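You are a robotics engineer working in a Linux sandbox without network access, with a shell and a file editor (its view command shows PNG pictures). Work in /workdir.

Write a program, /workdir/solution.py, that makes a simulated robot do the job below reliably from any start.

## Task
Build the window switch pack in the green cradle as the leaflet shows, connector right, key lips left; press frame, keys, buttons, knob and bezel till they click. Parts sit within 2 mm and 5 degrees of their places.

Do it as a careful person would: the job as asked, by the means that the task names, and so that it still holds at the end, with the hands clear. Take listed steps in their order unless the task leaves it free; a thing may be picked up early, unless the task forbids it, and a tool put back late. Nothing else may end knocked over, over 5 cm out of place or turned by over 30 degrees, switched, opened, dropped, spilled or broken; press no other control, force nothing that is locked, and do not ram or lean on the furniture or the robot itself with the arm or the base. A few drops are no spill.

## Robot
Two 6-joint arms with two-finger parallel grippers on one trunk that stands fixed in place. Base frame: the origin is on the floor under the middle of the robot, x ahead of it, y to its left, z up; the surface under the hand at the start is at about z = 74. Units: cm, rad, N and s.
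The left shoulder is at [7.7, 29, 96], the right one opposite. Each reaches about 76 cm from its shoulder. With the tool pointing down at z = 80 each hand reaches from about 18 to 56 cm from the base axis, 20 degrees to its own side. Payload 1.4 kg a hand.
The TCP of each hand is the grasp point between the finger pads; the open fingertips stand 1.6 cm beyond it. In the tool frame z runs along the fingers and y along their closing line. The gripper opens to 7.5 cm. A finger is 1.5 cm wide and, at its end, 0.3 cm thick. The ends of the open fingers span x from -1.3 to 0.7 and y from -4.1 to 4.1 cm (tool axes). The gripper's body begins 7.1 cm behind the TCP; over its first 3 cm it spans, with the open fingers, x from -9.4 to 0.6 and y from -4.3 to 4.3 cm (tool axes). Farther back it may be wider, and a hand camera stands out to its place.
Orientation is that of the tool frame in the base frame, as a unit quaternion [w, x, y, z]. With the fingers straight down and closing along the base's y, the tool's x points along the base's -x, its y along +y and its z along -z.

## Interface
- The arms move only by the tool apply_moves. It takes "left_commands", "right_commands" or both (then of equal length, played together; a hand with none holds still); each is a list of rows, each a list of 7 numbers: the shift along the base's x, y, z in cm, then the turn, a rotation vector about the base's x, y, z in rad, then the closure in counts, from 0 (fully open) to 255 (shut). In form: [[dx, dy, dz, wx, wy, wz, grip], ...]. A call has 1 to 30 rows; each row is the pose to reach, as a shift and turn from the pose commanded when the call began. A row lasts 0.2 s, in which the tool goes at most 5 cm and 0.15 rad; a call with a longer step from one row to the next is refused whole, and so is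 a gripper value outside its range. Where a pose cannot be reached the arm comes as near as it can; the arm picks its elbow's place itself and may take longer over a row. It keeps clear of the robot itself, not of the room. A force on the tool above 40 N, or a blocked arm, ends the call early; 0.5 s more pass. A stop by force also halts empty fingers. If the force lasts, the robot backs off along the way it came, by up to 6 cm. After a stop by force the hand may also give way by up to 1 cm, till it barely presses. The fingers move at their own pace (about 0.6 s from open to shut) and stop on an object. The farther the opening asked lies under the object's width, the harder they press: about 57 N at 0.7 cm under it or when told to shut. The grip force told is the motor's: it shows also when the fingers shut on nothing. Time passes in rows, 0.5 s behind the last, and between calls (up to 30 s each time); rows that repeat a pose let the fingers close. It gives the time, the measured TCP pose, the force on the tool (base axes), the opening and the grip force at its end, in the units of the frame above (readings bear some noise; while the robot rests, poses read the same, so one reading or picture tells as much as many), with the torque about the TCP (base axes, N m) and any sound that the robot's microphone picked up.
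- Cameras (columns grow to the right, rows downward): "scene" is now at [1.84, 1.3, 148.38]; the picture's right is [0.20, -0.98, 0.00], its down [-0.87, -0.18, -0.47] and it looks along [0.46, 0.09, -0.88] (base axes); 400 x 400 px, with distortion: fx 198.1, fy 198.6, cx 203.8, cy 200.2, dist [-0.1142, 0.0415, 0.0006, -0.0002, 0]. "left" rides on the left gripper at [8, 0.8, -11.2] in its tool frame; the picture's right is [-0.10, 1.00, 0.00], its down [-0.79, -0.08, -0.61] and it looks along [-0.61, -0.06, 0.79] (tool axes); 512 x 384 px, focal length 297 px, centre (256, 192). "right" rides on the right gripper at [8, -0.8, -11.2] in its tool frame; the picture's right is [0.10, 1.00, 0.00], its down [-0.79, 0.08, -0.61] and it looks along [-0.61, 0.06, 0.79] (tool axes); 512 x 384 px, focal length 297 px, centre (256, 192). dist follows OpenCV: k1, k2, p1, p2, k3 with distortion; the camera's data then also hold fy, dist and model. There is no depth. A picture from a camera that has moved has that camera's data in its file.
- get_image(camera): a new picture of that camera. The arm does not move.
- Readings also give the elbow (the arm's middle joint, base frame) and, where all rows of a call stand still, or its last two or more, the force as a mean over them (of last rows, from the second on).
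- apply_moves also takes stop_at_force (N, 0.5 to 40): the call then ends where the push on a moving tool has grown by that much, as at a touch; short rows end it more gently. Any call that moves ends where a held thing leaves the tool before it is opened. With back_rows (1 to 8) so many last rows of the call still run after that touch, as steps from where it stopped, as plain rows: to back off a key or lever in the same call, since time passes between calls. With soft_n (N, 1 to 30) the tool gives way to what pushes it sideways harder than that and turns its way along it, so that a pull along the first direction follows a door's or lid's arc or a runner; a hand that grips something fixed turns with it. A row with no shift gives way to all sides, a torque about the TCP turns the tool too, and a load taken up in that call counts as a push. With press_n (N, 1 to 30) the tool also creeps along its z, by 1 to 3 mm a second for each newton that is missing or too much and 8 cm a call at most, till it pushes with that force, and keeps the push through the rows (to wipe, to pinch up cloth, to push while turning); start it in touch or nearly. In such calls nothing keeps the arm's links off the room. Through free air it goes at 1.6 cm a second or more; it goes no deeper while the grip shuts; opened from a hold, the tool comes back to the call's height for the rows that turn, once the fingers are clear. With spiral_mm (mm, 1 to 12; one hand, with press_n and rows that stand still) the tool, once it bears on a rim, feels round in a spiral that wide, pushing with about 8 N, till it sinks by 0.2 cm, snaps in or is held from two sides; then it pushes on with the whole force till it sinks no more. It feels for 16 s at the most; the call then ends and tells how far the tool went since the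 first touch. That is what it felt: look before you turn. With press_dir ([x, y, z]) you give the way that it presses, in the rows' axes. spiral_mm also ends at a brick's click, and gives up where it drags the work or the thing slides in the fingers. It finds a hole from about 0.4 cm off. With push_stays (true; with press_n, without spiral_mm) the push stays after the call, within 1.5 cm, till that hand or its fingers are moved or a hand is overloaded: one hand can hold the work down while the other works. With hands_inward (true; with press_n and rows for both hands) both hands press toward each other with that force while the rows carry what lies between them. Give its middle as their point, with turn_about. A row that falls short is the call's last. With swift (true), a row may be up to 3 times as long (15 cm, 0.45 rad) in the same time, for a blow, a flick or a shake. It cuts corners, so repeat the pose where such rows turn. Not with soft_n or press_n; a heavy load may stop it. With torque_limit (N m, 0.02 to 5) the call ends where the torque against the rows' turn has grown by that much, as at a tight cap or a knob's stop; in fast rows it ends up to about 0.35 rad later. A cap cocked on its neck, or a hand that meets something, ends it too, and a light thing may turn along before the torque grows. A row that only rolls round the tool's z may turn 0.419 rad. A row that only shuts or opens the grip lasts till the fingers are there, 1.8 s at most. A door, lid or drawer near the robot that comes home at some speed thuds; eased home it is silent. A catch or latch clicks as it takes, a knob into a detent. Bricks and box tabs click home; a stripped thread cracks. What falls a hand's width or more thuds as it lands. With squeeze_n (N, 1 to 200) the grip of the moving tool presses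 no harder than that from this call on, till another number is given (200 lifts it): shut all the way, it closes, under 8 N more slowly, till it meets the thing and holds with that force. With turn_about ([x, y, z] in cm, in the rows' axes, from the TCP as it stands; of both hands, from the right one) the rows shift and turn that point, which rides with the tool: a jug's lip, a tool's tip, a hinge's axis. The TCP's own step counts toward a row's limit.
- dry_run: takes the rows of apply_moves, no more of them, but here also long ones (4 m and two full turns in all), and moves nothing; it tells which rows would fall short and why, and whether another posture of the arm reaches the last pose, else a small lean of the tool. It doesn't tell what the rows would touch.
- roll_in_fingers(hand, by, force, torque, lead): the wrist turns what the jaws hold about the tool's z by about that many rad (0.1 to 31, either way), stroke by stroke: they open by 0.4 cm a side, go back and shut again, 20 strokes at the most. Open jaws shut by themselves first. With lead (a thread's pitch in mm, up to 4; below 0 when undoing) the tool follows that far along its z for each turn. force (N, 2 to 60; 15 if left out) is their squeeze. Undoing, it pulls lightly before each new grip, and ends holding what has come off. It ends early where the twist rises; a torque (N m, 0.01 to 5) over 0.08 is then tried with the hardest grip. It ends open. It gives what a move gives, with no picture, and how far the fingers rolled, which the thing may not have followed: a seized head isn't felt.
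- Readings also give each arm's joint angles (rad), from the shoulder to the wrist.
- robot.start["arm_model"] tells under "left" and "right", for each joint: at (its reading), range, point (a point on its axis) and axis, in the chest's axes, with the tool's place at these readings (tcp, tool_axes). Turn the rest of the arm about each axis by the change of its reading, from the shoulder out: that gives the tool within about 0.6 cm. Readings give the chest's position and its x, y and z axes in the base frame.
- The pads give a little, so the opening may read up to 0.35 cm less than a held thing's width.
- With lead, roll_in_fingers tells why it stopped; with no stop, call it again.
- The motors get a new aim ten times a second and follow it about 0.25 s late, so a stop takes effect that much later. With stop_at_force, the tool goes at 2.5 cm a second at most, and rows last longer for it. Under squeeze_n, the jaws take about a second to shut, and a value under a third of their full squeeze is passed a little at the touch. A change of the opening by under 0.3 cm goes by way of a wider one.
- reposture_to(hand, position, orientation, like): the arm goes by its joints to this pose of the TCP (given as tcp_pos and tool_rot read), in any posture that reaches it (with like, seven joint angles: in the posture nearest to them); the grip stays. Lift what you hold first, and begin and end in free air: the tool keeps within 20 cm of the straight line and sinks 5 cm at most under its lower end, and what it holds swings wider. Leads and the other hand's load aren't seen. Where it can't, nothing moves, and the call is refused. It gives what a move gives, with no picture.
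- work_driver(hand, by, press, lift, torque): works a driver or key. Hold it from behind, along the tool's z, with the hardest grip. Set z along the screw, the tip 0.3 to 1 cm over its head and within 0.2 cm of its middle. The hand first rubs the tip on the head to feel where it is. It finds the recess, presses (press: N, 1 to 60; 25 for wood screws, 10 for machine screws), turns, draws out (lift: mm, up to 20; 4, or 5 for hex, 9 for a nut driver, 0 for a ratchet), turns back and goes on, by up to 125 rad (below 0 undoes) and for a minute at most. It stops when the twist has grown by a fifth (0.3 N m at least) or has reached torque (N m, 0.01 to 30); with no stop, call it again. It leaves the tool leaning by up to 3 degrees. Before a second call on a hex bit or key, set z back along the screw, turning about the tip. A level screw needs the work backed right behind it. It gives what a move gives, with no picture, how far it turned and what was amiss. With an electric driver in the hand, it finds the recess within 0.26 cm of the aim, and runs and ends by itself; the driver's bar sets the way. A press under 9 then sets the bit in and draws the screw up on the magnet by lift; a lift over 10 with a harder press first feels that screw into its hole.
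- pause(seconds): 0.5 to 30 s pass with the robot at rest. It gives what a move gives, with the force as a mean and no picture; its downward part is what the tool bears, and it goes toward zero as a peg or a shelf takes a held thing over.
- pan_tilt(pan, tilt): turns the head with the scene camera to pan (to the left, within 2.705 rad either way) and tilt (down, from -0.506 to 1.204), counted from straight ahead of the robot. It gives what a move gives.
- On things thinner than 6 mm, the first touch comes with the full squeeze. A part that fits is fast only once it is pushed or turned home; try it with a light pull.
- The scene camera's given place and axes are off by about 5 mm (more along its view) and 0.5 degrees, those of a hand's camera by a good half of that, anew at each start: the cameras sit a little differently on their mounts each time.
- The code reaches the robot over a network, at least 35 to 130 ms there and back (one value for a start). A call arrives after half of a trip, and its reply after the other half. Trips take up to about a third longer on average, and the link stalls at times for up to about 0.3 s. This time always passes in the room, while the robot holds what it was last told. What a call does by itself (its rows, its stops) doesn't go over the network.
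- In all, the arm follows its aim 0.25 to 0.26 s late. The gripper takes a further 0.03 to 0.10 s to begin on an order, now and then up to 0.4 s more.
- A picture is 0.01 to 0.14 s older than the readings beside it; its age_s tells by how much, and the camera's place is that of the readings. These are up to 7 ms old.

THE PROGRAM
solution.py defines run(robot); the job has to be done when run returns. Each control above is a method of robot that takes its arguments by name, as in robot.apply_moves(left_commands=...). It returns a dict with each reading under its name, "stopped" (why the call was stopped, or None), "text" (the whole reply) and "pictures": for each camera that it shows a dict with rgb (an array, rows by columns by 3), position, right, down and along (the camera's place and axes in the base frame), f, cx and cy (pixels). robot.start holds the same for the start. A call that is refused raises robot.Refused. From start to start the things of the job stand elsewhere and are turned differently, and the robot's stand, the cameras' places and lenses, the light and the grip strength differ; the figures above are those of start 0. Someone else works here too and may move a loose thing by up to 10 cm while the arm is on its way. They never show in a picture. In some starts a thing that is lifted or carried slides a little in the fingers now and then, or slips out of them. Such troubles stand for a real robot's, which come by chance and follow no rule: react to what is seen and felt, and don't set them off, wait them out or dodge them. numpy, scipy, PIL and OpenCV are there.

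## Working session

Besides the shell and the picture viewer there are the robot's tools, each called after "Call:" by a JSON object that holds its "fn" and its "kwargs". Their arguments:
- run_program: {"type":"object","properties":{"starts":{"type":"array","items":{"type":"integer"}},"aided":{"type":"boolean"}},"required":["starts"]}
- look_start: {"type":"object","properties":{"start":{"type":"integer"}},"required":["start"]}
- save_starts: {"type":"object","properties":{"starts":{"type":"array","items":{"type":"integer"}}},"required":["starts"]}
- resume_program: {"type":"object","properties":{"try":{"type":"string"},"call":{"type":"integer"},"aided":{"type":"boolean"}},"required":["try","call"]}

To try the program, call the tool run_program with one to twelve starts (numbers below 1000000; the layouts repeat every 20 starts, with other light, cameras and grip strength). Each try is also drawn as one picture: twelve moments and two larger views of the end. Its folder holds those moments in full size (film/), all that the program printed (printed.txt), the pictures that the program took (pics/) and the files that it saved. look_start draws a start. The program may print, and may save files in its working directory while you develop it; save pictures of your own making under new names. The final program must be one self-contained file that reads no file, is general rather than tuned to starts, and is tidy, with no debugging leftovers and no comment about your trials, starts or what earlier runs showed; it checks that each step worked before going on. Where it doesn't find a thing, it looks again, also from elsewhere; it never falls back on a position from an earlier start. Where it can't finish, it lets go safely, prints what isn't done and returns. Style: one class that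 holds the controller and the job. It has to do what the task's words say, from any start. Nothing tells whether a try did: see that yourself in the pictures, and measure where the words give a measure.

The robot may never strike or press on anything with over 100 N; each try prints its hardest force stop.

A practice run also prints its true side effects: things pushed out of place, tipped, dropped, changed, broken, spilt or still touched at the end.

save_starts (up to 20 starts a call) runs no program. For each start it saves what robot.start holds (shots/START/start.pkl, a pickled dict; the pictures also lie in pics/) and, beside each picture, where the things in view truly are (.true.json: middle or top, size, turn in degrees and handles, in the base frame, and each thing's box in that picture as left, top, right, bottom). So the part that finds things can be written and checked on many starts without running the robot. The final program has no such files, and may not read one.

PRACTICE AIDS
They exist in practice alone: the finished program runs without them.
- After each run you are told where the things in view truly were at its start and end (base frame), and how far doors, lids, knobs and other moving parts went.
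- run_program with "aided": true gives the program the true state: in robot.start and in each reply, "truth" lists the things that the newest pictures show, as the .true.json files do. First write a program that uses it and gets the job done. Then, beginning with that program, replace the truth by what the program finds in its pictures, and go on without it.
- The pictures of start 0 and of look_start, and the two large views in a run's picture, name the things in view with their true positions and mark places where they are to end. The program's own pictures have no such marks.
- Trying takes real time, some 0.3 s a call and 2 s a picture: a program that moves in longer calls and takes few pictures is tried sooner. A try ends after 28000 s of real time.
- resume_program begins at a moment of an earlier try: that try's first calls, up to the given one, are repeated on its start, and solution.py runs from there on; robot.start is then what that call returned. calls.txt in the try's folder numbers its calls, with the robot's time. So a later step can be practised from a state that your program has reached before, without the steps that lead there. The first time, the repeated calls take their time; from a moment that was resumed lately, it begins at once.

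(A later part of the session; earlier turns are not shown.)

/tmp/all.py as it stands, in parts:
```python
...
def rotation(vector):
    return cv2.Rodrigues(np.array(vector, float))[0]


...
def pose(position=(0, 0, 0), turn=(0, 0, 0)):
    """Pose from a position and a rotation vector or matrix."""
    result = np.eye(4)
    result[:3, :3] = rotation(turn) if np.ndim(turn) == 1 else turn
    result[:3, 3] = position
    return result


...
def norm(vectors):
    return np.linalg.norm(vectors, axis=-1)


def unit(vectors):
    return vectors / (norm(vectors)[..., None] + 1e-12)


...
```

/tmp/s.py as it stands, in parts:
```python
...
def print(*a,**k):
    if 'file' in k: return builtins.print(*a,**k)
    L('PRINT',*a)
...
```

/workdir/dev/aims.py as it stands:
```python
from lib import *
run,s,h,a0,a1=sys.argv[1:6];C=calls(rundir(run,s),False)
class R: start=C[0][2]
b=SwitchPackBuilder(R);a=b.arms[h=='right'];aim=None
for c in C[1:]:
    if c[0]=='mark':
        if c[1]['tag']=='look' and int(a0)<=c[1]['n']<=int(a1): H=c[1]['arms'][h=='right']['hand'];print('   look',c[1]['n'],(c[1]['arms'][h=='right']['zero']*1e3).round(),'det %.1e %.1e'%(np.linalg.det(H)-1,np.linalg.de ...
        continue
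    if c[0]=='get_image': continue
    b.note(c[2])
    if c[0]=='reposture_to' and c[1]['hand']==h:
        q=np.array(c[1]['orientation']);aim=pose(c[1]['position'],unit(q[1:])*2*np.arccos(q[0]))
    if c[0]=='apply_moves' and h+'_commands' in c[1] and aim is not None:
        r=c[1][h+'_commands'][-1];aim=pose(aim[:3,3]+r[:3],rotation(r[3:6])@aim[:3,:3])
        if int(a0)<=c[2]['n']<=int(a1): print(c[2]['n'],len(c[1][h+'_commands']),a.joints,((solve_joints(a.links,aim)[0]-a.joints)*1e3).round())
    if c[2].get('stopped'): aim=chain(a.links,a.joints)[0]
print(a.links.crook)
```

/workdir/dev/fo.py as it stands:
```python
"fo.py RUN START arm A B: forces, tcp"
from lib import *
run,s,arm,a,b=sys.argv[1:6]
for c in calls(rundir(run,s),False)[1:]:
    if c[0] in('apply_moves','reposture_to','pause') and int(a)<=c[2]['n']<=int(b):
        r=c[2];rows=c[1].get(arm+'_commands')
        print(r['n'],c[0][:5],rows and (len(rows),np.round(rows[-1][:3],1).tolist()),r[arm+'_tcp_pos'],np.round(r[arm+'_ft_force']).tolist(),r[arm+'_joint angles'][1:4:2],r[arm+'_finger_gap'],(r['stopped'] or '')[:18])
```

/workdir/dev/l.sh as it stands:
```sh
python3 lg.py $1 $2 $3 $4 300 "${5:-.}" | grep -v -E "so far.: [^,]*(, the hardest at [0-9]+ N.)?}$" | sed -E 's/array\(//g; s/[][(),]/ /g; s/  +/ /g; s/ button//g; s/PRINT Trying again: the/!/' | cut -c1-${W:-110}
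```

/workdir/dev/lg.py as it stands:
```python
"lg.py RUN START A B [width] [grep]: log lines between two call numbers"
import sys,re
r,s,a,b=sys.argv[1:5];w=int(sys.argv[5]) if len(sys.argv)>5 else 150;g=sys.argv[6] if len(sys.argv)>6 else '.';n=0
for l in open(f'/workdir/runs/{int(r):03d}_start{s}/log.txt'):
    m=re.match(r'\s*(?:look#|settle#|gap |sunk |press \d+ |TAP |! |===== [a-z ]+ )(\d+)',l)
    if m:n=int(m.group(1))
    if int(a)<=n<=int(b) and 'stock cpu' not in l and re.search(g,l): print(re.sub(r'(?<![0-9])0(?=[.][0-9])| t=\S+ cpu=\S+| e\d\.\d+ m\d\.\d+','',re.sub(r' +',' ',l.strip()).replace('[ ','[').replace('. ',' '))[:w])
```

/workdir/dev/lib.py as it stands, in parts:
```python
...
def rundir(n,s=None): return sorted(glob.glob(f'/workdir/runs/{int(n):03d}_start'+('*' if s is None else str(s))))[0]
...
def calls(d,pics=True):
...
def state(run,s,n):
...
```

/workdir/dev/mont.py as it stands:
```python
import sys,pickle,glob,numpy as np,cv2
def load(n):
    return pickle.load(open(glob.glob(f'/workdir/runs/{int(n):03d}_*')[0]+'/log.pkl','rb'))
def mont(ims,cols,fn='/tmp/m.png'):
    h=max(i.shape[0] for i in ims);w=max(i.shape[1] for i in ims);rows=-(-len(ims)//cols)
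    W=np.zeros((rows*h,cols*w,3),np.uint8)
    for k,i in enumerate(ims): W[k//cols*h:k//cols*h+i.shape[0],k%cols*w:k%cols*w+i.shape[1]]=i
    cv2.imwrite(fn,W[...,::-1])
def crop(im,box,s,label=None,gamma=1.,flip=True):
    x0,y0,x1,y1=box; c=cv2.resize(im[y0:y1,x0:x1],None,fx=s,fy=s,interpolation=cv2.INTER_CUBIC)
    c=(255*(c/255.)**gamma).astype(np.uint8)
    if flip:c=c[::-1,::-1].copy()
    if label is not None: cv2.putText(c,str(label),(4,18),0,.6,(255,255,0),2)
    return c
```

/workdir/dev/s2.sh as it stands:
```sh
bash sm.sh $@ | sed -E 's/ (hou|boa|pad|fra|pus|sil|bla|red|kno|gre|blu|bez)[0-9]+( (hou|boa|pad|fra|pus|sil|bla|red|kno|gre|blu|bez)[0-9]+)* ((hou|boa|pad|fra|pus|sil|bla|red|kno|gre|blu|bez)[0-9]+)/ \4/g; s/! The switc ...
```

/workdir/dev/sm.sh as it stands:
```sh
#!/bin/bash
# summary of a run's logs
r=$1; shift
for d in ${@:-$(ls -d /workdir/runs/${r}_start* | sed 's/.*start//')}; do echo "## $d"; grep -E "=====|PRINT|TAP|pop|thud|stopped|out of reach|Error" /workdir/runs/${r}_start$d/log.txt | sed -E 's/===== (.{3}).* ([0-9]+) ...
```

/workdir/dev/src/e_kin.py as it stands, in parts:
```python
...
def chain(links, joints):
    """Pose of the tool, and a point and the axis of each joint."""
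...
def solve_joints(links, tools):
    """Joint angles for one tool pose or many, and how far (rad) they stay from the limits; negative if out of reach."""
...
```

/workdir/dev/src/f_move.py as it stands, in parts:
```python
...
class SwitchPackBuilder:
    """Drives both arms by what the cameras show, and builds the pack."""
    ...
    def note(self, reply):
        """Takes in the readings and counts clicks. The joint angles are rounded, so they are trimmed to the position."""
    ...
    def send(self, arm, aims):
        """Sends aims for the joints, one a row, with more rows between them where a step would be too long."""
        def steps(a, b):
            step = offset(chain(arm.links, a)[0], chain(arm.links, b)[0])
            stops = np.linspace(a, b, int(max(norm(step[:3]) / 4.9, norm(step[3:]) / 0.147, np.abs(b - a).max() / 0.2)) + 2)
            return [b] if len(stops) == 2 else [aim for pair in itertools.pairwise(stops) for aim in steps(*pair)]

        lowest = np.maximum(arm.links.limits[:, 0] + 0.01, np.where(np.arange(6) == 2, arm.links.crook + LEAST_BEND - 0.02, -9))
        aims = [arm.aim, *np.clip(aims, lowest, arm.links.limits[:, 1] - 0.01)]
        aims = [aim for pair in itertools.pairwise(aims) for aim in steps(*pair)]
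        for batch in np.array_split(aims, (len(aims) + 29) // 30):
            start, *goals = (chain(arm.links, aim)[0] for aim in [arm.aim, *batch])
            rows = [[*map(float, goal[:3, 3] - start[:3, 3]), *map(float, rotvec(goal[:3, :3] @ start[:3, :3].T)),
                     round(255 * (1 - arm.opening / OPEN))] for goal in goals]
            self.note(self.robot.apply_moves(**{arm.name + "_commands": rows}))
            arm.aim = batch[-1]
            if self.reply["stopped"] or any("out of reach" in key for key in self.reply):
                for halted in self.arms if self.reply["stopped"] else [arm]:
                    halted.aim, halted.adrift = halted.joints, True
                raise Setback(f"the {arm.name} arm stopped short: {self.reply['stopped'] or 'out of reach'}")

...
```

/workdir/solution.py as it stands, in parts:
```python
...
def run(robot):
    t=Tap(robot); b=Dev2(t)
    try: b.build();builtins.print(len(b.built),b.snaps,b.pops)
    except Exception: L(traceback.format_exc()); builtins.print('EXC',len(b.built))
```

Call:
{"fn": "run_program", "kwargs": {"starts": [67,76,77,78,79,80,82,87,90,91,93,95], "aided": true}}

```text
start 67: the program ran to its end; ended at 1487 s after 828 calls; force stops 0; side effects: none; picture: runs/030_start67/film.png
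truly, at the start (base frame, cm): dark grey housing middle [64.5, 9.3, 74.9], turned 86.0 degrees; green circuit board middle [56.0, 11.3, 75.4], turned -90.0 degrees; silicone key pad middle [49.2, 10.9, 75.5], turned -96.0 degrees; orange pusher middle [43.5, -24.6, 75.0], turned 47.0 degrees; orange pusher middle [45.0, 1.0, 75.0], turned 149.0 degrees; orange pusher middle [55.1, 20.6, 75.0], turned -96.0 degrees; orange pusher middle [49.8, 20.2, 75.0], turned -94.0 degrees; white guide frame middle [37.7, 10.5, 75.7], turned -93.0 degrees; silver window key middle [59.9, -24.8, 74.9], turned -108.0 degrees; silver window key middle [57.7, -30.7, 74.9], turned -131.0 degrees; black window key middle [49.2, -24.0, 74.9], turned -97.0 degrees; black window key middle [58.9, -38.3, 74.9], turned -74.0 degrees; red push button middle [67.6, -6.5, 74.7], turned -76.0 degrees; blue push button middle [36.4, 0.7, 74.7], turned -82.0 degrees; green push button middle [31.5, 13.0, 74.7], turned -40.0 degrees; black mirror knob middle [36.8, -22.5, 75.0], turned -77.0 degrees
truly, at the end (base frame, cm): dark grey housing middle [56.0, -10.2, 75.7], turned -90.0 degrees; silicone key pad middle [56.0, -9.5, 75.8], turned -90.0 degrees; white guide frame middle [56.0, -9.5, 76.7], turned -90.0 degrees; silver window key middle [54.8, -7.2, 77.5], turned -89.0 degrees; silver window key middle [57.2, -7.2, 77.5], turned -89.0 degrees; black window key middle [57.2, -11.4, 77.5], turned -90.0 degrees; black window key middle [54.8, -11.4, 77.5], turned -90.0 degrees; red push button middle [54.8, -3.7, 77.5], turned -180.0 degrees; blue push button middle [57.2, -15.3, 77.5], turned 91.0 degrees; green push button middle [54.8, -15.3, 77.5], turned -180.0 degrees; black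 mirror knob middle [57.2, -3.7, 77.7], turned -174.0 degrees; grey trim bezel middle [56.0, -9.5, 76.8], turned -89.0 degrees; grey tray middle [51.8, 37.5, 75.1], turned -90.0 degrees
17 10 0

start 76: the program ran to its end; ended at 1102 s after 606 calls; force stops 0; side effects: none; picture: runs/030_start76/film.png
truly, at the start (base frame, cm): dark grey housing middle [39.4, 31.5, 74.9], turned -49.0 degrees; green circuit board middle [31.1, 30.0, 75.2], turned -45.0 degrees; silicone key pad middle [27.5, 21.6, 75.5], turned -39.0 degrees; orange pusher middle [59.6, -8.9, 75.0], turned 104.0 degrees; orange pusher middle [29.6, 4.1, 75.0], turned -130.0 degrees; orange pusher middle [37.2, 17.8, 75.0], turned 15.0 degrees; white guide frame middle [20.7, 16.5, 75.7], turned -49.0 degrees; silver window key middle [56.4, 1.3, 74.9], turned -18.0 degrees; silver window key middle [64.7, 3.6, 74.9], turned -53.0 degrees; black window key middle [50.9, -6.6, 74.9], turned -59.0 degrees; black window key middle [60.3, -2.4, 74.9], turned -30.0 degrees; red push button middle [34.0, 12.7, 74.7], turned -140.0 degrees; blue push button middle [46.4, -5.5, 74.7], turned 14.0 degrees; green push button middle [55.1, -3.3, 74.7], turned -173.0 degrees; black mirror knob middle [39.9, -4.0, 75.0], turned 74.0 degrees; grey trim bezel middle [60.2, 14.3, 74.7], turned -42.0 degrees
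truly, at the end (base frame, cm): dark grey housing middle [46.8, 11.2, 75.7], turned -45.0 degrees; white guide frame middle [46.3, 11.7, 76.7], turned -45.0 degrees; silver window key middle [45.5, 14.1, 77.5], turned -46.0 degrees; silver window key middle [43.8, 12.4, 77.5], turned -45.0 degrees; black window key middle [48.5, 11.1, 77.5], turned -45.0 degrees; black window key middle [46.8, 9.5, 77.5], turned -45.0 degrees; red push button middle [41.3, 14.9, 77.5], turned 135.0 degrees; blue push button middle [51.2, 8.4, 77.5], turned -45.0 degrees; green push button middle [49.5, 6.7, 77.5], turned 45.0 degrees; black mirror knob middle [43.0, 16.6, 77.7], turned 22.0 degrees; grey trim bezel middle [46.3, 11.7, 76.8], turned 135.0 degrees; grey tray middle [10.1, 41.9, 75.1], turned -45.0 degrees; door middle [15.7, -79.3, 99.9], turned to 0.0 degrees (shut 0.0, open 100.0); leaflet middle [62.6, 35.2, 87.3], turned -51.0 degrees
truly, parts that move: door turns from 0 (shut) to 100 (open) degrees: 0 at the start, 0 to 0 on the way, 0 at the end
17 10 0

start 77: the program ran to its end; ended at 1171 s after 645 calls; force stops 0; side effects: none; picture: runs/030_start77/film.png
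truly, at the start (base frame, cm): dark grey housing middle [42.5, 31.2, 74.9], turned -50.0 degrees; green circuit board middle [35.2, 22.2, 75.4], turned -50.0 degrees; silicone key pad middle [30.4, 14.3, 75.3], turned -44.0 degrees; orange pusher middle [36.3, -5.5, 75.0], turned -118.0 degrees; orange pusher middle [53.3, 22.0, 75.0], turned -81.0 degrees; orange pusher middle [56.0, -9.0, 75.0], turned -168.0 degrees; orange pusher middle [31.4, 2.5, 75.0], turned 32.0 degrees; white guide frame middle [23.8, 10.0, 75.7], turned -43.0 degrees; silver window key middle [65.6, 0.7, 74.9], turned 69.0 degrees; silver window key middle [66.1, -9.1, 74.9], turned 118.0 degrees; black window key middle [47.9, -10.1, 74.9], turned 179.0 degrees; black window key middle [59.6, -13.1, 74.9], turned -102.0 degrees; red push button middle [39.0, -1.6, 74.7], turned -121.0 degrees; blue push button middle [39.6, -7.5, 74.7], turned 130.0 degrees; green push button middle [48.1, 21.0, 74.7], turned 69.0 degrees; black mirror knob middle [45.9, -15.6, 75.0], turned -7.0 degrees
truly, at the end (base frame, cm): dark grey housing middle [50.3, 7.6, 75.7], turned -45.0 degrees; white guide frame middle [49.8, 8.1, 76.7], turned -45.0 degrees; silver window key middle [47.4, 8.8, 77.5], turned -45.0 degrees; silver window key middle [49.1, 10.5, 77.5], turned -46.0 degrees; black window key middle [52.1, 7.6, 77.5], turned -45.0 degrees; black window key middle [50.4, 5.9, 77.5], turned -45.0 degrees; red push button middle [44.9, 11.3, 77.5], turned 135.0 degrees; blue push button middle [54.8, 4.8, 77.5], turned 45.0 degrees; green push button middle [53.1, 3.1, 77.5], turned -44.0 degrees; black mirror knob middle [46.6, 13.0, 77.7], turned -55.0 degrees; grey trim bezel middle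 [49.8, 8.1, 76.8], turned -45.0 degrees; grey tray middle [13.7, 38.4, 75.1], turned -45.0 degrees; door middle [19.2, -82.9, 99.9], turned to 0.0 degrees (shut 0.0, open 100.0)
truly, parts that move: door turns from 0 (shut) to 100 (open) degrees: 0 at the start, 0 to 0 on the way, 0 at the end
17 10 0

start 78: the program ran to its end; ended at 1195 s after 680 calls; force stops 0; side effects: none; picture: runs/030_start78/film.png
truly, at the start (base frame, cm): dark grey housing middle [41.8, 32.4, 74.9], turned -53.0 degrees; green circuit board middle [32.2, 25.7, 75.4], turned -40.0 degrees; silicone key pad middle [27.5, 18.2, 75.3], turned -44.0 degrees; orange pusher middle [61.0, -8.5, 75.0], turned 20.0 degrees; orange pusher middle [41.3, -7.8, 75.0], turned -62.0 degrees; orange pusher middle [51.4, 25.3, 75.0], turned -126.0 degrees; orange pusher middle [26.1, -1.9, 75.0], turned 136.0 degrees; white guide frame middle [25.0, 10.9, 75.6], turned -45.0 degrees; silver window key middle [54.4, 2.2, 74.9], turned -24.0 degrees; silver window key middle [67.7, 4.0, 74.9], turned -46.0 degrees; black window key middle [51.8, -2.1, 74.9], turned -69.0 degrees; black window key middle [56.4, -7.8, 74.9], turned -29.0 degrees; red push button middle [61.3, -12.5, 74.7], turned -1.0 degrees; blue push button middle [47.5, 2.0, 74.7], turned 173.0 degrees; green push button middle [33.6, -7.9, 74.7], turned -57.0 degrees; black mirror knob middle [48.4, -7.8, 75.0], turned 163.0 degrees
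truly, at the end (base frame, cm): dark grey housing middle [46.8, 11.2, 75.7], turned -45.0 degrees; white guide frame middle [46.3, 11.6, 76.7], turned -45.0 degrees; silver window key middle [45.5, 14.1, 77.5], turned -45.0 degrees; silver window key middle [43.8, 12.4, 77.5], turned -45.0 degrees; black window key middle [48.5, 11.1, 77.5], turned -44.0 degrees; black window key middle [46.8, 9.4, 77.5], turned -45.0 degrees; red push button middle [41.3, 14.9, 77.5], turned -45.0 degrees; blue push button middle [51.3, 8.4, 77.5], turned 45.0 degrees; green push button middle [49.6, 6.7, 77.5], turned -134.0 degrees; black mirror knob middle [43.0, 16.6, 77.7], turned 139.0 degrees; grey trim bezel middle [46.3, 11.6, 76.8], turned 135.0 degrees; grey tray middle [10.1, 41.9, 75.1], turned -45.0 degrees; door middle [15.7, -79.3, 99.9], turned to 0.0 degrees (shut 0.0, open 100.0)
truly, parts that move: door turns from 0 (shut) to 100 (open) degrees: 0 at the start, 0 to 0 on the way, 0 at the end
17 10 0

start 79: the program ran to its end; ended at 1282 s after 735 calls; force stops 0; side effects: none; picture: runs/030_start79/film.png
truly, at the start (base frame, cm): dark grey housing middle [44.7, 30.5, 74.9], turned -45.0 degrees; green circuit board middle [34.5, 30.3, 74.1], turned -46.0 degrees; silicone key pad middle [24.6, 20.9, 75.5], turned -43.0 degrees; orange pusher middle [53.0, 18.5, 75.0], turned 51.0 degrees; orange pusher middle [47.6, -3.3, 75.0], turned 118.0 degrees; orange pusher middle [43.4, 21.5, 75.0], turned 108.0 degrees; orange pusher middle [53.7, -2.5, 75.0], turned -153.0 degrees; white guide frame middle [26.3, 6.2, 75.3], turned -47.0 degrees; silver window key middle [58.6, 3.7, 74.9], turned -38.0 degrees; silver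 window key middle [56.4, 7.3, 74.9], turned -45.0 degrees; black window key middle [52.4, 1.4, 74.9], turned -171.0 degrees; black window key middle [56.8, -5.8, 74.9], turned -94.0 degrees; red push button middle [63.2, 0.1, 74.7], turned 34.0 degrees; blue push button middle [32.7, -2.1, 74.7], turned 108.0 degrees; green push button middle [46.4, -8.4, 74.7], turned -18.0 degrees; black mirror knob middle [34.2, 14.0, 75.0], turned 40.0 degrees
truly, at the end (base frame, cm): dark grey housing middle [46.8, 11.2, 75.7], turned -45.0 degrees; white guide frame middle [46.3, 11.7, 76.7], turned -45.0 degrees; silver window key middle [43.8, 12.4, 77.5], turned -46.0 degrees; silver window key middle [45.5, 14.1, 77.5], turned -45.0 degrees; black window key middle [48.5, 11.1, 77.5], turned -45.0 degrees; black window key middle [46.8, 9.4, 77.5], turned -45.0 degrees; red push button middle [41.3, 14.9, 77.5], turned -44.0 degrees; blue push button middle [51.2, 8.4, 77.5], turned 45.0 degrees; green push button middle [49.5, 6.7, 77.5], turned -134.0 degrees; black mirror knob middle [43.0, 16.6, 77.7], turned 10.0 degrees; grey trim bezel middle [46.3, 11.7, 76.8], turned -45.0 degrees; grey tray middle [10.1, 41.9, 75.1], turned -45.0 degrees; door middle [15.7, -79.3, 99.9], turned to 0.0 degrees (shut 0.0, open 100.0)
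truly, parts that move: door turns from 0 (shut) to 100 (open) degrees: 0 at the start, 0 to 0 on the way, 0 at the end
17 10 0

start 80: the program ran to its end; ended at 1274 s after 747 calls; force stops 0; side effects: none; picture: runs/030_start80/film.png
truly, at the start (base frame, cm): dark grey housing middle [48.8, 21.3, 74.9], turned -50.0 degrees; green circuit board middle [36.4, 23.7, 75.4], turned -47.0 degrees; silicone key pad middle [30.8, 15.3, 75.5], turned -49.0 degrees; orange pusher middle [54.9, -10.3, 75.0], turned 49.0 degrees; orange pusher middle [61.3, -17.2, 75.0], turned -13.0 degrees; orange pusher middle [50.1, -7.4, 75.0], turned 111.0 degrees; orange pusher middle [37.4, -8.1, 75.0], turned -38.0 degrees; white guide frame middle [24.7, 11.5, 75.7], turned -48.0 degrees; silver window key middle [59.9, 8.5, 74.9], turned -61.0 degrees; silver window key middle [64.5, -4.9, 74.9], turned -56.0 degrees; black window key middle [59.0, -0.6, 74.9], turned -62.0 degrees; black window key middle [58.5, -6.1, 74.9], turned -75.0 degrees; red push button middle [39.2, -1.1, 74.7], turned 80.0 degrees; blue push button middle [32.5, 0.3, 74.7], turned -71.0 degrees; green push button middle [30.1, 2.6, 74.7], turned -155.0 degrees; black mirror knob middle [47.8, -13.2, 75.0], turned 45.0 degrees
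truly, at the end (base frame, cm): dark grey housing middle [50.3, 7.6, 75.7], turned -45.0 degrees; white guide frame middle [49.8, 8.1, 76.7], turned -45.0 degrees; silver window key middle [49.1, 10.5, 77.5], turned -44.0 degrees; silver window key middle [47.4, 8.8, 77.5], turned -45.0 degrees; black window key middle [52.0, 7.6, 77.5], turned -45.0 degrees; black window key middle [50.3, 5.9, 77.5], turned -45.0 degrees; red push button middle [44.9, 11.3, 77.5], turned 45.0 degrees; blue push button middle [54.8, 4.9, 77.5], turned -135.0 degrees; green push button middle [53.1, 3.2, 77.5], turned 135.0 degrees; black mirror knob middle [46.6, 13.0, 77.7], turned -7.0 degrees; grey trim bezel middle [49.8, 8.1, 76.8], turned 135.0 degrees; grey tray middle [13.7, 38.4, 75.1], turned -45.0 degrees; door middle [19.2, -82.9, 99.9], turned to 0.0 degrees (shut 0.0, open 100.0)
truly, parts that move: door turns from 0 (shut) to 100 (open) degrees: 0 at the start, 0 to 0 on the way, 0 at the end
17 10 0

start 82: the program ran to its end; ended at 1254 s after 717 calls; force stops 0; side effects: none; picture: runs/030_start82/film.png
truly, at the start (base frame, cm): dark grey housing middle [47.3, 36.5, 74.9], turned -57.0 degrees; green circuit board middle [38.3, 32.9, 75.4], turned -46.0 degrees; silicone key pad middle [31.5, 27.4, 75.5], turned -44.0 degrees; orange pusher middle [62.0, 24.9, 75.0], turned -109.0 degrees; orange pusher middle [50.0, -9.8, 75.0], turned -106.0 degrees; orange pusher middle [37.7, 18.3, 75.0], turned -86.0 degrees; orange pusher middle [47.8, 2.6, 75.0], turned -30.0 degrees; white guide frame middle [23.8, 19.1, 75.3], turned -35.0 degrees; silver window key middle [53.8, 1.5, 74.9], turned 57.0 degrees; silver window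 key middle [67.1, 8.3, 74.9], turned -42.0 degrees; black window key middle [58.4, 3.3, 74.9], turned -49.0 degrees; red push button middle [58.9, 21.7, 74.7], turned -109.0 degrees; blue push button middle [35.3, 16.3, 74.7], turned 158.0 degrees; green push button middle [43.6, 19.9, 74.7], turned 177.0 degrees; black mirror knob middle [38.1, 6.9, 75.0], turned 44.0 degrees; grey trim bezel middle [70.3, 16.2, 74.7], turned -51.0 degrees
truly, at the end (base frame, cm): dark grey housing middle [53.9, 18.2, 75.7], turned -45.0 degrees; white guide frame middle [53.4, 18.7, 76.7], turned -45.0 degrees; silver window key middle [52.6, 21.1, 77.5], turned -45.0 degrees; silver window key middle [51.0, 19.4, 77.5], turned -45.0 degrees; black window key middle [55.6, 18.1, 77.5], turned -44.0 degrees; black window key middle [53.9, 16.5, 77.5], turned -45.0 degrees; red push button middle [48.4, 21.9, 77.5], turned 135.0 degrees; blue push button middle [58.4, 15.4, 77.5], turned 45.0 degrees; green push button middle [56.7, 13.7, 77.5], turned 45.0 degrees; black mirror knob middle [50.1, 23.6, 77.7], turned 5.0 degrees; grey trim bezel middle [53.4, 18.7, 76.8], turned 135.0 degrees; grey tray middle [17.2, 49.0, 75.1], turned -45.0 degrees; door middle [22.8, -72.3, 99.9], turned to 0.0 degrees (shut 0.0, open 100.0)
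truly, parts that move: door turns from 0 (shut) to 100 (open) degrees: 0 at the start, 0 to 0 on the way, 0 at the end
17 10 0

start 87: the program ran to its end; ended at 1332 s after 717 calls; force stops 0; side effects: none; picture: runs/030_start87/film.png
truly, at the start (base frame, cm): dark grey housing middle [64.5, 9.3, 74.9], turned 86.0 degrees; green circuit board middle [56.0, 11.3, 75.4], turned -90.0 degrees; silicone key pad middle [49.2, 10.9, 75.5], turned -96.0 degrees; orange pusher middle [43.5, -24.6, 75.0], turned 47.0 degrees; orange pusher middle [45.0, 1.0, 75.0], turned 149.0 degrees; white guide frame middle [37.7, 10.5, 75.7], turned -93.0 degrees; silver window key middle [59.9, -24.8, 74.9], turned -108.0 degrees; silver window key middle [57.7, -30.7, 74.9], turned -131.0 degrees; black window key middle [49.2, -24.0, 74.9], turned -97.0 degrees; black window key middle [58.9, -38.3, 74.9], turned -74.0 degrees; red push button middle [67.6, -6.5, 74.7], turned -76.0 degrees; blue push button middle [36.4, 0.7, 74.7], turned -82.0 degrees; green push button middle [31.5, 13.0, 74.7], turned -40.0 degrees; black mirror knob middle [36.8, -22.5, 75.0], turned -77.0 degrees; grey trim bezel middle [65.8, -19.6, 74.7], turned 90.0 degrees; grey tray middle [51.8, 37.5, 75.1], turned -90.0 degrees
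truly, at the end (base frame, cm): dark grey housing middle [56.0, -10.2, 75.7], turned -90.0 degrees; white guide frame middle [56.0, -9.5, 76.7], turned -90.0 degrees; silver window key middle [54.8, -7.2, 77.5], turned -90.0 degrees; silver window key middle [57.2, -7.2, 77.5], turned -90.0 degrees; black window key middle [57.2, -11.4, 77.5], turned -90.0 degrees; black window key middle [54.8, -11.4, 77.5], turned -90.0 degrees; red push button middle [54.8, -3.7, 77.5], turned -179.0 degrees; blue push button middle [57.2, -15.3, 77.5], turned -179.0 degrees; green push button middle [54.8, -15.3, 77.5], turned -180.0 degrees; black mirror knob middle [57.2, -3.7, 77.7], turned -156.0 degrees; grey trim bezel middle [56.0, -9.5, 76.8], turned -90.0 degrees; grey tray middle [51.8, 37.5, 75.1], turned -90.0 degrees
17 10 0

start 90: the program ran to its end; ended at 1077 s after 582 calls; force stops 0; side effects: none; picture: runs/030_start90/film.png
truly, at the start (base frame, cm): dark grey housing middle [56.0, -13.1, 74.9], turned -89.0 degrees; green circuit board middle [46.9, -14.5, 75.4], turned -98.0 degrees; silicone key pad middle [37.3, -12.5, 75.5], turned -89.0 degrees; orange pusher middle [36.5, -45.3, 75.0], turned -75.0 degrees; orange pusher middle [31.2, -34.7, 75.0], turned 123.0 degrees; orange pusher middle [25.0, -54.1, 75.0], turned 151.0 degrees; white guide frame middle [30.5, -13.3, 75.7], turned -88.0 degrees; silver window key middle [45.1, -45.7, 74.9], turned -95.0 degrees; silver window key middle [48.2, -53.7, 74.9], turned -91.0 degrees; black window key middle [44.2, -53.6, 74.9], turned -77.0 degrees; black window key middle [28.1, -45.2, 74.9], turned -109.0 degrees; red push button middle [30.1, -27.1, 74.7],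 turned -120.0 degrees; green push button middle [40.1, -33.5, 74.7], turned -158.0 degrees; black mirror knob middle [40.7, -45.7, 75.0], turned -11.0 degrees; grey trim bezel middle [56.8, -45.5, 74.7], turned -90.0 degrees; grey tray middle [41.8, 12.5, 75.1], turned -90.0 degrees
truly, at the end (base frame, cm): dark grey housing middle [46.0, -35.2, 75.7], turned -90.0 degrees; white guide frame middle [46.0, -34.5, 76.7], turned -90.0 degrees; silver window key middle [47.2, -32.3, 77.5], turned -90.0 degrees; silver window key middle [44.8, -32.3, 77.5], turned -90.0 degrees; black window key middle [44.8, -36.5, 77.5], turned -90.0 degrees; black window key middle [47.2, -36.5, 77.5], turned -90.0 degrees; red push button middle [44.8, -28.7, 77.5], turned 90.0 degrees; blue push button middle [47.2, -40.3, 77.5], turned 0.0 degrees; green push button middle [44.8, -40.3, 77.5], turned 89.0 degrees; black mirror knob middle [47.2, -28.7, 77.7], turned -110.0 degrees; grey trim bezel middle [46.0, -34.5, 76.8], turned 90.0 degrees; red dusting brush middle [26.8, 66.2, 74.9], turned -180.0 degrees
17 10 0

start 91: the program ran to its end; ended at 1138 s after 590 calls; force stops 0; side effects: none; picture: runs/030_start91/film.png
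truly, at the start (base frame, cm): dark grey housing middle [44.0, 29.3, 74.9], turned -42.0 degrees; green circuit board middle [34.8, 22.4, 75.4], turned -43.0 degrees; silicone key pad middle [30.2, 17.5, 75.5], turned -49.0 degrees; orange pusher middle [56.0, -7.3, 75.0], turned 100.0 degrees; orange pusher middle [40.2, 9.7, 75.0], turned 68.0 degrees; orange pusher middle [42.3, -14.9, 75.0], turned 105.0 degrees; orange pusher middle [45.3, 20.6, 75.0], turned -93.0 degrees; white guide frame middle [23.1, 9.2, 75.7], turned -22.0 degrees; silver window key middle [60.8, 0.0, 74.9], turned -76.0 degrees; black window key middle [51.0, -5.6, 74.9], turned 51.0 degrees; black window key middle [47.3, -14.0, 74.9], turned -62.0 degrees; red push button middle [52.6, 15.6, 74.7], turned -26.0 degrees; green push button middle [45.0, -8.0, 74.7], turned 20.0 degrees; black mirror knob middle [48.9, 18.2, 75.0], turned 176.0 degrees; grey trim bezel middle [64.9, 9.0, 74.7], turned -47.0 degrees; grey tray middle [13.7, 38.4, 75.1], turned -45.0 degrees
truly, at the end (base frame, cm): dark grey housing middle [50.3, 7.6, 75.7], turned -45.0 degrees; white guide frame middle [49.8, 8.1, 76.7], turned -45.0 degrees; silver window key middle [49.1, 10.6, 77.5], turned -46.0 degrees; silver window key middle [47.4, 8.9, 77.5], turned -44.0 degrees; black window key middle [50.3, 5.9, 77.5], turned -45.0 degrees; black window key middle [52.0, 7.6, 77.5], turned -45.0 degrees; red push button middle [44.8, 11.4, 77.5], turned -135.0 degrees; blue push button middle [54.8, 4.9, 77.5], turned 135.0 degrees; green push button middle [53.1, 3.2, 77.5], turned -46.0 degrees; black mirror knob middle [46.5, 13.1, 77.7], turned 140.0 degrees; grey trim bezel middle [49.8, 8.1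, 76.8], turned 135.0 degrees; grey tray middle [13.7, 38.4, 75.1], turned -45.0 degrees; door middle [19.2, -82.9, 99.9], turned to 0.0 degrees (shut 0.0, open 100.0)
truly, parts that move: door turns from 0 (shut) to 100 (open) degrees: 0 at the start, 0 to 0 on the way, 0 at the end
17 10 0

start 93: the program ran to its end; ended at 2115 s after 1037 calls; force stops 1, the hardest at 40 N; side effects: wp blue is still touched; picture: runs/030_start93/film.png
truly, at the start (base frame, cm): dark grey housing middle [44.4, 26.0, 74.9], turned -47.0 degrees; green circuit board middle [36.7, 23.4, 75.4], turned -49.0 degrees; silicone key pad middle [31.9, 18.0, 75.5], turned -47.0 degrees; orange pusher middle [37.4, 0.6, 75.0], turned -66.0 degrees; orange pusher middle [49.7, 28.2, 75.0], turned 74.0 degrees; white guide frame middle [23.5, 11.2, 75.7], turned -45.0 degrees; silver window key middle [62.6, 1.1, 74.9], turned -59.0 degrees; silver window key middle [55.6, -12.6, 74.9], turned -45.0 degrees; black window key middle [67.3, -1.3, 74.9], turned -20.0 degrees; black window key middle [56.2, -6.2, 74.9], turned -45.0 degrees; red push button middle [41.3, 13.2, 74.7], turned 73.0 degrees; blue push button middle [64.6, 6.5, 74.7], turned -149.0 degrees; black mirror knob middle [40.1, -3.8, 75.0], turned -24.0 degrees; grey trim bezel middle [71.2, -13.7, 74.7], turned 11.0 degrees; grey tray middle [13.6, 38.4, 75.1], turned -45.0 degrees; leaflet middle [71.2, 25.4, 87.3], turned -47.0 degrees
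truly, at the end (base frame, cm): dark grey housing middle [18.6, -47.4, 96.4], turned 51.0 degrees; green circuit board middle [18.1, -47.9, 96.2], turned 51.0 degrees; silicone key pad middle [18.1, -48.0, 96.4], turned 51.0 degrees; white guide frame middle [18.3, -48.1, 97.3], turned 51.0 degrees; silver window key middle [17.9, -50.8, 97.7], turned 50.0 degrees; silver window key middle [16.1, -49.3, 98.2], turned 52.0 degrees; black window key middle [20.5, -47.5, 98.1], turned 51.0 degrees; black window key middle [18.7, -46.1, 98.6], turned 51.0 degrees; red push button middle [15.7, -53.5, 97.3], turned 142.0 degrees; blue push button middle [21.1, -43.1, 98.9], turned -130.0 degrees; green push button middle [22.9, -44.5, 98.4], turned -38.0 degrees; grey trim bezel middle [71.2, -13.7, 74.7], turned 11.0 degrees; grey tray middle [13.6, 38.4, 75.1], turned -45.0 degrees; door middle [19.2, -82.9, 99.9], turned to 0.0 degrees (shut 0.0, open 100.0)
truly, parts that move: door turns from 0 (shut) to 100 (open) degrees: 0 at the start, 0 to 0 on the way, 0 at the end
15 10 2

start 95: the program ran to its end; ended at 1218 s after 694 calls; force stops 0; side effects: none; picture: runs/030_start95/film.png
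truly, at the start (base frame, cm): dark grey housing middle [43.4, 38.8, 74.9], turned 118.0 degrees; green circuit board middle [38.7, 25.1, 75.4], turned -41.0 degrees; silicone key pad middle [31.6, 22.7, 75.2], turned -43.0 degrees; orange pusher middle [36.3, 2.6, 75.0], turned 149.0 degrees; orange pusher middle [56.3, 22.1, 75.0], turned -43.0 degrees; orange pusher middle [47.2, 9.6, 75.0], turned 75.0 degrees; white guide frame middle [26.8, 16.1, 75.7], turned -42.0 degrees; silver window key middle [64.4, -1.8, 74.9], turned -22.0 degrees; black window key middle [56.9, -0.4, 74.9], turned 119.0 degrees; black window key middle [58.8, -7.5, 74.9], turned -37.0 degrees; red push button middle [43.8, -0.8, 74.7], turned -130.0 degrees; blue push button middle [60.4, 25.0, 74.7], turned -110.0 degrees; green push button middle [46.8, -12.9, 74.7], turned -67.0 degrees; black mirror knob middle [47.2, -5.4, 75.0], turned 167.0 degrees; grey trim bezel middle [71.0, 3.3, 74.7], turned -44.0 degrees; grey tray middle [17.2, 41.9, 75.1], turned -45.0 degrees
truly, at the end (base frame, cm): white guide frame middle [53.4, 11.6, 76.7], turned -45.0 degrees; silver window key middle [52.6, 14.0, 77.5], turned -45.0 degrees; silver window key middle [50.9, 12.3, 77.5], turned -45.0 degrees; black window key middle [53.9, 9.4, 77.5], turned -45.0 degrees; black window key middle [55.6, 11.1, 77.5], turned -45.0 degrees; red push button middle [48.4, 14.9, 77.5], turned 135.0 degrees; blue push button middle [58.3, 8.4, 77.5], turned 136.0 degrees; green push button middle [56.7, 6.7, 77.5], turned -135.0 degrees; black mirror knob middle [50.1, 16.6, 77.7], turned 136.0 degrees; grey trim bezel middle [53.4, 11.6, 76.8], turned 135.0 degrees; grey tray middle [17.2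, 41.9, 75.1], turned -45.0 degrees; door middle [22.8, -79.3, 99.9], turned to 0.0 degrees (shut 0.0, open 100.0)
truly, parts that move: door turns from 0 (shut) to 100 (open) degrees: 0 at the start, 0 to 0 on the way, 0 at the end
17 10 0
```

```bash
cd /workdir/dev; sh s2.sh 030 | cut -c1-260; grep -n "===== blue" ../runs/030_start93/log.txt; n=$(grep "===== blue" ../runs/030_start93/log.txt | awk '{print $4}'); W=150 sh l.sh 030 93 $n 1100 'plan|sunk|press|!|seat|gap|TAP|new|lost' | sed 's/apply_moves//' | head -50
```

```text
## 67	hou25 bez752 OK 
## 76	hou25 bez550 OK 
## 77	hou24 bez598 OK 
## 78	hou25 bez630 OK 
## 79	hou25 pus260  ! 271 apply_moves {'stopped': 'stopped in row 10 (left hand): the hel ! left arm stopped short: stopped in row 10 (left hand): the held thin bez686 OK 
## 80	hou24 bez685 TAP685 OK 
## 82	hou25 bez649 OK 
## 87	hou24 pad122 3x TAP122 ! pad is out of reach. bez648 OK 
## 90	hou24 bez529 OK 
## 91	hou24 sil292 TAP292 blu486 TAP486 bez551 OK 
## 93	hou24 bla402 TAP402 blu588  ! 604 apply_moves {'heard': 'pop'}  ! 608 apply_moves {'heard': 'pop'}  ! 659 apply_moves {'stops so far': '1, the hardest at 40 N', 'stopped ! blue button has slid in the fingers. TAP713 TAP721  ! 725 apply_moves {'stops so f
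## 95	hou24  ! 33 apply_moves {'stopped': 'stopped in row 10 (left hand): the held ! left arm stopped short: stopped in row 10 (left hand): the held thin bez623 OK 
412:===== blue button 588 1045.2
plan blue@ 11.6 9.2 -0 77/0 s.00x0 'left' 50 4.4 True 
+ new blue@ 3.3 10.5 0 81/0 s.99x32
plan blue@ 3.3 10.5 0 81/0 s.99x32 'left' 35 2.7 False 
gap 601 1.33 1.4 1.5 0 4.2 0 .3 0 
! 604  {'heard': 'pop'}
! 608  {'heard': 'pop'}
sunk 657 -108.5 -6 19.9 -.1 24.9 1.1 
! 659  {'stops so far': '1 the hardest at 40 N' 'stopped': 'stopped in row 27 left hand : the force on the tool passed its limit at 40 N th
press 1 660 -108.4 -5.8 19.4 
plan blue@ -.6 -14.9 0 16/0 s.90x25 'left' 35 1.4 False 
gap 686 1.31 1.4 -.8 0 -.8 0 .2 0 
sunk 701 .2 -.5 4.1 -.2 .2 -.2 
press 1 703 1.6 .5 .6 
press 5 705 1.4 .8 .6 
press 10 707 .9 .4 .5 
press 16 709 .2 -.6 -1.5 
seat .3 -0 0 .7 -1.3 .6 .9 54.8 4.9 77.5 135.0 0 76.7 78.2 
TAP 713 56.52 4.03 78.14 10
press 10 718 .4 -1.4 1.2 
seat .5 -.1 0 -.5 -1.4 -1.1 .9 54.8 4.9 77.5 135.0 0 76.7 78.2 
TAP 721 56.61 4.01 78.14 20
! 725  {'stops so far': '2 the hardest at 40 N' 'stopped': 'stopped in row 14 left hand : the arm was blocked hand on something outside ; t
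press 20 726 .4 .4 1.6 
seat .7 -.3 .2 .4 -1.6 -1.4 .83 54.8 4.9 77.5 135.0 0 76.7 78.2 
TAP 729 54.85 2.38 78.12 12
press 12 740 .6 -1.2 1.4 
TAP 741 48.48 12.34 78.83 12
press 12 746 -19.8 -7.8 -28.4 
TAP 747 46.78 10.63 78.23 12
press 12 752 -3.1 -2.1 -.5 
TAP 753 52.32 5.01 78.31 12
press 12 758 .3 -.3 .9 
TAP 759 54 6.7 78.37 12
press 12 764 -.9 1.4 .5 
TAP 765 49.38 8.03 78.39 12
press 12 771 -1.5 -2.2 .1 
TAP 772 51.06 9.7 78.44 12
press 12 778 -2.3 -.6 -.3 
TAP 779 51.67 7.41 76.36 12
press 12 785 -2.7 -1.1 .2 
plan blue@ 5.8 1.2 2.7 -1/2 s.00x0 'right' 45 1.9 False 
+ new blue@ 5.8 .1 3.8 -88/92 s.98x22
plan blue@ 5.8 .1 3.8 -88/92 s.98x22 'right' 33 7.2 True 
plan blue@ 5.8 1.3 2.6 -0/1 s.96x20 'left' 40 2.1 False 
gap 803 1.3 1.4 -.4 0 -.4 0 -0 0 
- lost blue@ 3.2 -15.2 0 -14/0 s.09x25
+ new red@ -10.5 -16.1 .7 156/87 s.86x24
+ new red@ -8.8 -16.5 .7 76/74 s.76x32
+ new blue@ 1.9 -12.7 .6 22/86 s.74x32
plan blue@ 1.9 -12.7 .6 22/86 s.74x32 'right' 46 4.8 True 
```

```bash
cd /workdir/dev; W=170 sh l.sh 030 93 588 622 | grep -v "settle" ; python3 fo.py 030 93 left 600 612 | cut -c1-130; S=390 python3 show.py 030 93 594:xx 602:xx 607:xx
```

```text
===== blue 588 1045.2
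plan blue@ 11.6 9.2 -0 77/0 s.00x0 'left' 50 4.4 True 
look#591 l .1 -3.2 .2 -.4 .1 .1 *blu.13
view 4 9. left
look#594 l 1.6 -.9 .9 0 0 -.1 sil.50
+ new blue@ 3.3 10.5 0 81/0 s.99x32
plan blue@ 3.3 10.5 0 81/0 s.99x32 'left' 35 2.7 False 
look#596 l 3.4 5.1 -2.8 0 -1 .1 *blu.83
gap 601 1.33 1.4 1.5 0 4.2 0 .3 0 
look#602 l -.6 -.1 -.1 -.2 -.1 .3 cra.02 fra.23 sil.09 bla.09 bla.16 *blu.00 held 0 0 0 0 0 0. 
! 604 apply_moves {'heard': 'pop'}
look#607 l 4.2 1.2 -.5 -.1 .7 .1 r -.3 .7 .1 -0 -0 .1 *cra.95 *fra.69 sil.27 bla.43 kno.01 *blu.79 held -.3 0 1.8 0 -1.2 -0 
! 608 apply_moves {'heard': 'pop'}
look#615 l .4 1.2 .4 -.1 0 -.1 r -.5 .2 .3 -0 -.1 0 *cra.94 *fra.69 sil.40 bla.43 kno.03 *blu.88 held -.6 -0 .1 -.1 1.2 0 
600 apply (3, [-0.0, 0.3, -0.3]) [60.16, 13.13, 75.55] [-1.0, 1.0, 1.0] [1.37, 0.532] 3.17 
601 apply (5, [-0.2, -0.2, -0.5]) [60.08, 13.15, 75.53] [-3.0, 2.0, 0.0] [1.361, 0.55] 1.33 
603 apply (5, [0.3, 0.3, 3.7]) [59.36, 13.58, 76.36] [-1.0, -1.0, -2.0] [1.312, 0.614] 1.33 
604 apply (27, [-5.7, -8.4, 0.1]) [47.84, 11.53, 79.68] [-14.0, 12.0, 15.0] [0.878, 1.285] 1.33 
605 apply None [47.78, 11.58, 79.53] [-12.0, 11.0, 16.0] [0.881, 1.286] 1.33 
608 apply (19, [-2.7, 2.4, -0.1]) [47.77, 11.59, 79.61] [-13.0, 10.0, 9.0] [0.89, 1.265] 1.33 
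609 apply (19, [3.9, -3.4, -0.3]) [47.98, 11.45, 79.59] [-20.0, 16.0, 19.0] [0.915, 1.223] 1.33 
610 apply (5, [-7.7, 5.9, 1.3]) [47.61, 11.74, 79.73] [-0.0, 4.0, 3.0] [0.911, 1.225] 1.33 
611 apply (3, [-0.4, 0.2, 0.1]) [47.61, 11.75, 79.75] [-0.0, 3.0, 2.0] [0.909, 1.225] 1.33 
612 apply (3, [-0.0, -0.0, 0.0]) [47.6, 11.74, 79.78] [0.0, 2.0, 2.0] [0.909, 1.227] 1.33 
```

View /tmp/m.png

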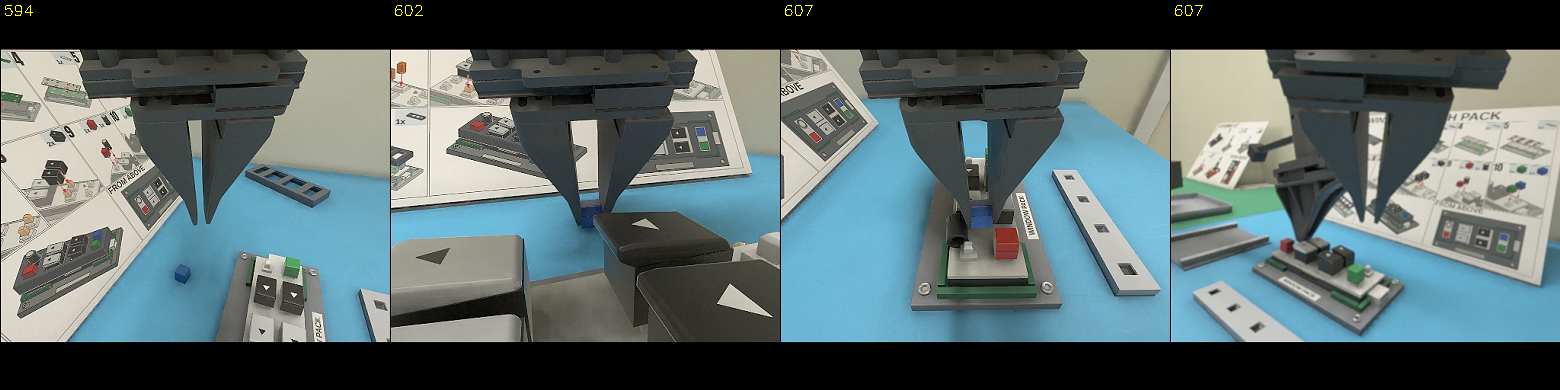

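```bash
cd /workdir/dev; cat > t.py <<'E'
from lib import *
b=state('30','93',603);L,R=b.arms
for c in b.C[1:]:
    if c[0]=='apply_moves' and c[2]['n'] in(603,604):
        print(c[2]['n'],c[2]['left_joint angles'],c[2]['time'])
        print(*[' '.join(f'{x:.1f}' for x in r[:3])+f' ({norm(np.array(r[3:6])):.2f})' for r in c[1]['left_commands']],sep=' | ')
E
python3 t.py; python3 aims.py 030 93 left 595 605; sed -n '/^def eased/,/^def cheap/p' src/e_kin.py | head -24
```

```text
603 [0.396, 1.312, 0.0, 0.614, 0.96, 2.086, 0.81] 1075.5
0.5 0.1 2.6 (0.03) | 0.3 0.3 3.2 (0.02) | 0.3 0.3 3.6 (0.02) | 0.3 0.3 3.7 (0.02) | 0.3 0.3 3.7 (0.02)
604 [0.415, 0.878, 0.0, 1.285, 0.822, 1.47, -0.403] 1081.7
0.0 0.1 1.1 (0.01) | -0.1 0.3 3.3 (0.01) | -0.5 0.4 5.4 (0.01) | -0.8 0.5 6.6 (0.01) | -0.9 0.6 7.1 (0.01) | -1.7 0.3 6.3 (0.07) | -2.8 0.6 6.3 (0.13) | -4.3 1.1 6.1 (0.18) | -5.4 1.3 6.1 (0.24) | -6.6 1.6 6.0 (0.29) | -8.6 2.0 5.8 (0.40) | -10.1 2.1 5.7 (0.51) | -11.1 1.8 5.6 (0.63) | -11.7 0.6 5.6 (0.76) | -11.9 -0.3 4.1 (0.87) | -10.6 -1.8 4.3 (0.99) | -9.9 -3.2 4.1 (1.10) | -8.7 -4.8 3.9 (1.22) | -7.0 -6.8 3.8 (1.33) | -5.9 -8.0 3.7 (1.40) | -5.5 -8.5 3.6 (1.43) | -5.6 -8.5 2.3 (1.43) | -5.7 -8.4 1.1 (1.42) | -5.7 -8.4 0.4 (1.42) | -5.7 -8.4 0.1 (1.42) | -5.7 -8.4 0.1 (1.42) | -5.7 -8.4 0.1 (1.42)
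595 17 [0.41 1.28 0.6  1.   2.11 0.82] [ -0.  13.  22. -21.  11.   7.]
   look 596 [  1.  18. -23. -66. -30. 117.] det 1.3e-15 6.7e-16 []
597 6 [0.4  1.34 0.52 1.   2.09 0.81] [ -9.  17.   8.  -8. -16. -10.]
598 6 [0.4  1.36 0.54 0.98 2.08 0.81] [ -8.  19.  13. -17. -15.  -8.]
599 3 [0.4  1.37 0.54 0.97 2.08 0.81] [ -5. -11.   5. -10.  -6.   2.]
600 3 [0.4  1.37 0.53 0.96 2.09 0.81] [-3. -0.  5. -2. 11. -6.]
601 5 [0.4  1.36 0.55 0.95 2.09 0.81] [ -2.  18. -14.   6.   3.  -2.]
   look 602 [  1.  19. -24. -66. -30. 116.] det 4.4e-16 2.2e-16 []
603 5 [0.4  1.31 0.61 0.96 2.09 0.81] [ -4. -15. -57.  37.  11.  -6.]
604 27 [ 0.42  0.88  1.29  0.82  1.47 -0.4 ] [  27.   64.  -24. -375.  -96.   -6.]
0.24030381425444425
def eased(length):
    """Fractions of a way in steps of at most 1 / length, with a gentle start and end."""
    speeds = np.r_[0.5, np.ones(int(max(length - 0.35, 0))), 0.6, 0.25] if length > 0.4 else np.array([0.7, 0.3])
    return np.cumsum(speeds) / speeds.sum()


def line_between(start, end, step):
    change = offset(start, end)
    return np.array([start @ pose(change[:3] * part, change[3:] * part)
                     for part in eased(max(norm(change[:3]) / step, norm(change[3:]) / 0.12))])


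def cheapest(costs, extra):
```

```bash
cd /workdir/dev; cat > rows.py <<'E'
"rows.py RUN START arm N: joint aims of the rows of a call"
from lib import *
def aims_of(run,s,h):
    C=calls(rundir(run,s),False)
    class R: start=C[0][2]
    b=SwitchPackBuilder(R);a=b.arms[h=='right'];aim=None
    for c in C[1:]:
        if c[0] in('mark','get_image'): continue
        b.note(c[2])
        if c[0]=='reposture_to' and c[1]['hand']==h:
            q=np.array(c[1]['orientation']);aim=pose(c[1]['position'],unit(q[1:])*2*np.arccos(q[0]))
        if c[0]=='apply_moves' and h+'_commands' in c[1] and aim is not None:
            T=np.array([aim]+[pose(aim[:3,3]+r[:3],rotation(r[3:6])@aim[:3,:3]) for r in c[1][h+'_commands']]);aim=T[-1]
            yield c[2],a,T,solve_joints(a.links,T)[0]
        if c[2].get('stopped') or any('out of reach' in k and h in k for k in c[2]): aim=chain(a.links,a.joints)[0]
if __name__=='__main__':
    for r,a,T,J in aims_of(*sys.argv[1:4]):
        if str(r['n']) in sys.argv[4:]:
            for k in range(1,5): print(k,' '.join(f'{x:.2f}' for x in J[:,k]))
E
python3 rows.py 030 93 left 603 604; grep -n "STIFFNESS =\|FRICTION =\|LEAST_BEND =\|DRAG =\|BACKLASH =" src/*.py
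```

```text
1 1.38 1.32 1.31 1.30 1.30 1.30
2 0.54 0.56 0.56 0.56 0.56 0.56
3 0.96 0.97 0.99 0.99 1.00 1.00
4 2.09 2.10 2.10 2.10 2.10 2.10
1 1.30 1.27 1.25 1.21 1.18 1.17 1.10 1.01 0.91 0.85 0.79 0.70 0.64 0.59 0.58 0.62 0.65 0.69 0.75 0.83 0.88 0.90 0.91 0.93 0.94 0.94 0.94 0.94
2 0.56 0.57 0.53 0.53 0.53 0.53 0.69 0.87 1.05 1.16 1.27 1.43 1.54 1.62 1.65 1.64 1.59 1.52 1.43 1.31 1.22 1.18 1.23 1.25 1.26 1.26 1.26 1.26
3 1.00 1.00 1.07 1.11 1.14 1.15 1.05 0.95 0.86 0.80 0.73 0.64 0.58 0.53 0.49 0.47 0.46 0.49 0.51 0.54 0.56 0.57 0.51 0.48 0.46 0.45 0.45 0.45
4 2.10 2.10 2.10 2.09 2.09 2.09 2.04 2.01 1.98 1.95 1.92 1.86 1.80 1.74 1.69 1.63 1.58 1.52 1.47 1.42 1.38 1.37 1.37 1.37 1.37 1.37 1.37 1.37
src/e_kin.py:6:LEAST_BEND = 0.28  # of the elbow; a straighter arm does not follow its aims
src/e_kin.py:7:STIFFNESS = np.array([8000.0, 8000, 8000, 1000, 1000, 1000])  # N cm per rad
src/e_kin.py:8:FRICTION = np.array([50, 65, 70, 9, 9, 10.5])  # N cm, without load
src/e_kin.py:9:DRAG = np.array([[0, -5, -6, 0, 0, 0], [0, -1, -1, 0, 0, 0]]) / 1000  # rad more than that, forth and back
src/e_kin.py:10:BACKLASH = np.array([2.9, 1.2, 0.4, 0.9, 1.1, 1.1]) / 1000
```

```bash
cd /workdir/dev; sed -n 602,605p ../runs/030_start93/calls.txt | cut -c1-150; python3 - <<'E'
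from lib import *
for c in calls(rundir('30','93'),False)[1:]:
    if c[0]=='apply_moves' and c[2]['n']==604:
        open('/workdir/solution.py','w').write(f"ROWS={c[1]['left_commands']!r}\ndef run(robot):\n    print(robot.start['left_tcp_pos'],robot.start['right_tcp_pos'])\n    r=robot.apply_moves(left_commands=ROWS)\n    print(r['left_tcp_pos'],r['left_ft_force'],r.get('heard'))\n")
E
```

```text
602 1073.5 s get_image
603 1075.5 s apply_moves
604 1081.7 s apply_moves
605 1086.7 s apply_moves
```

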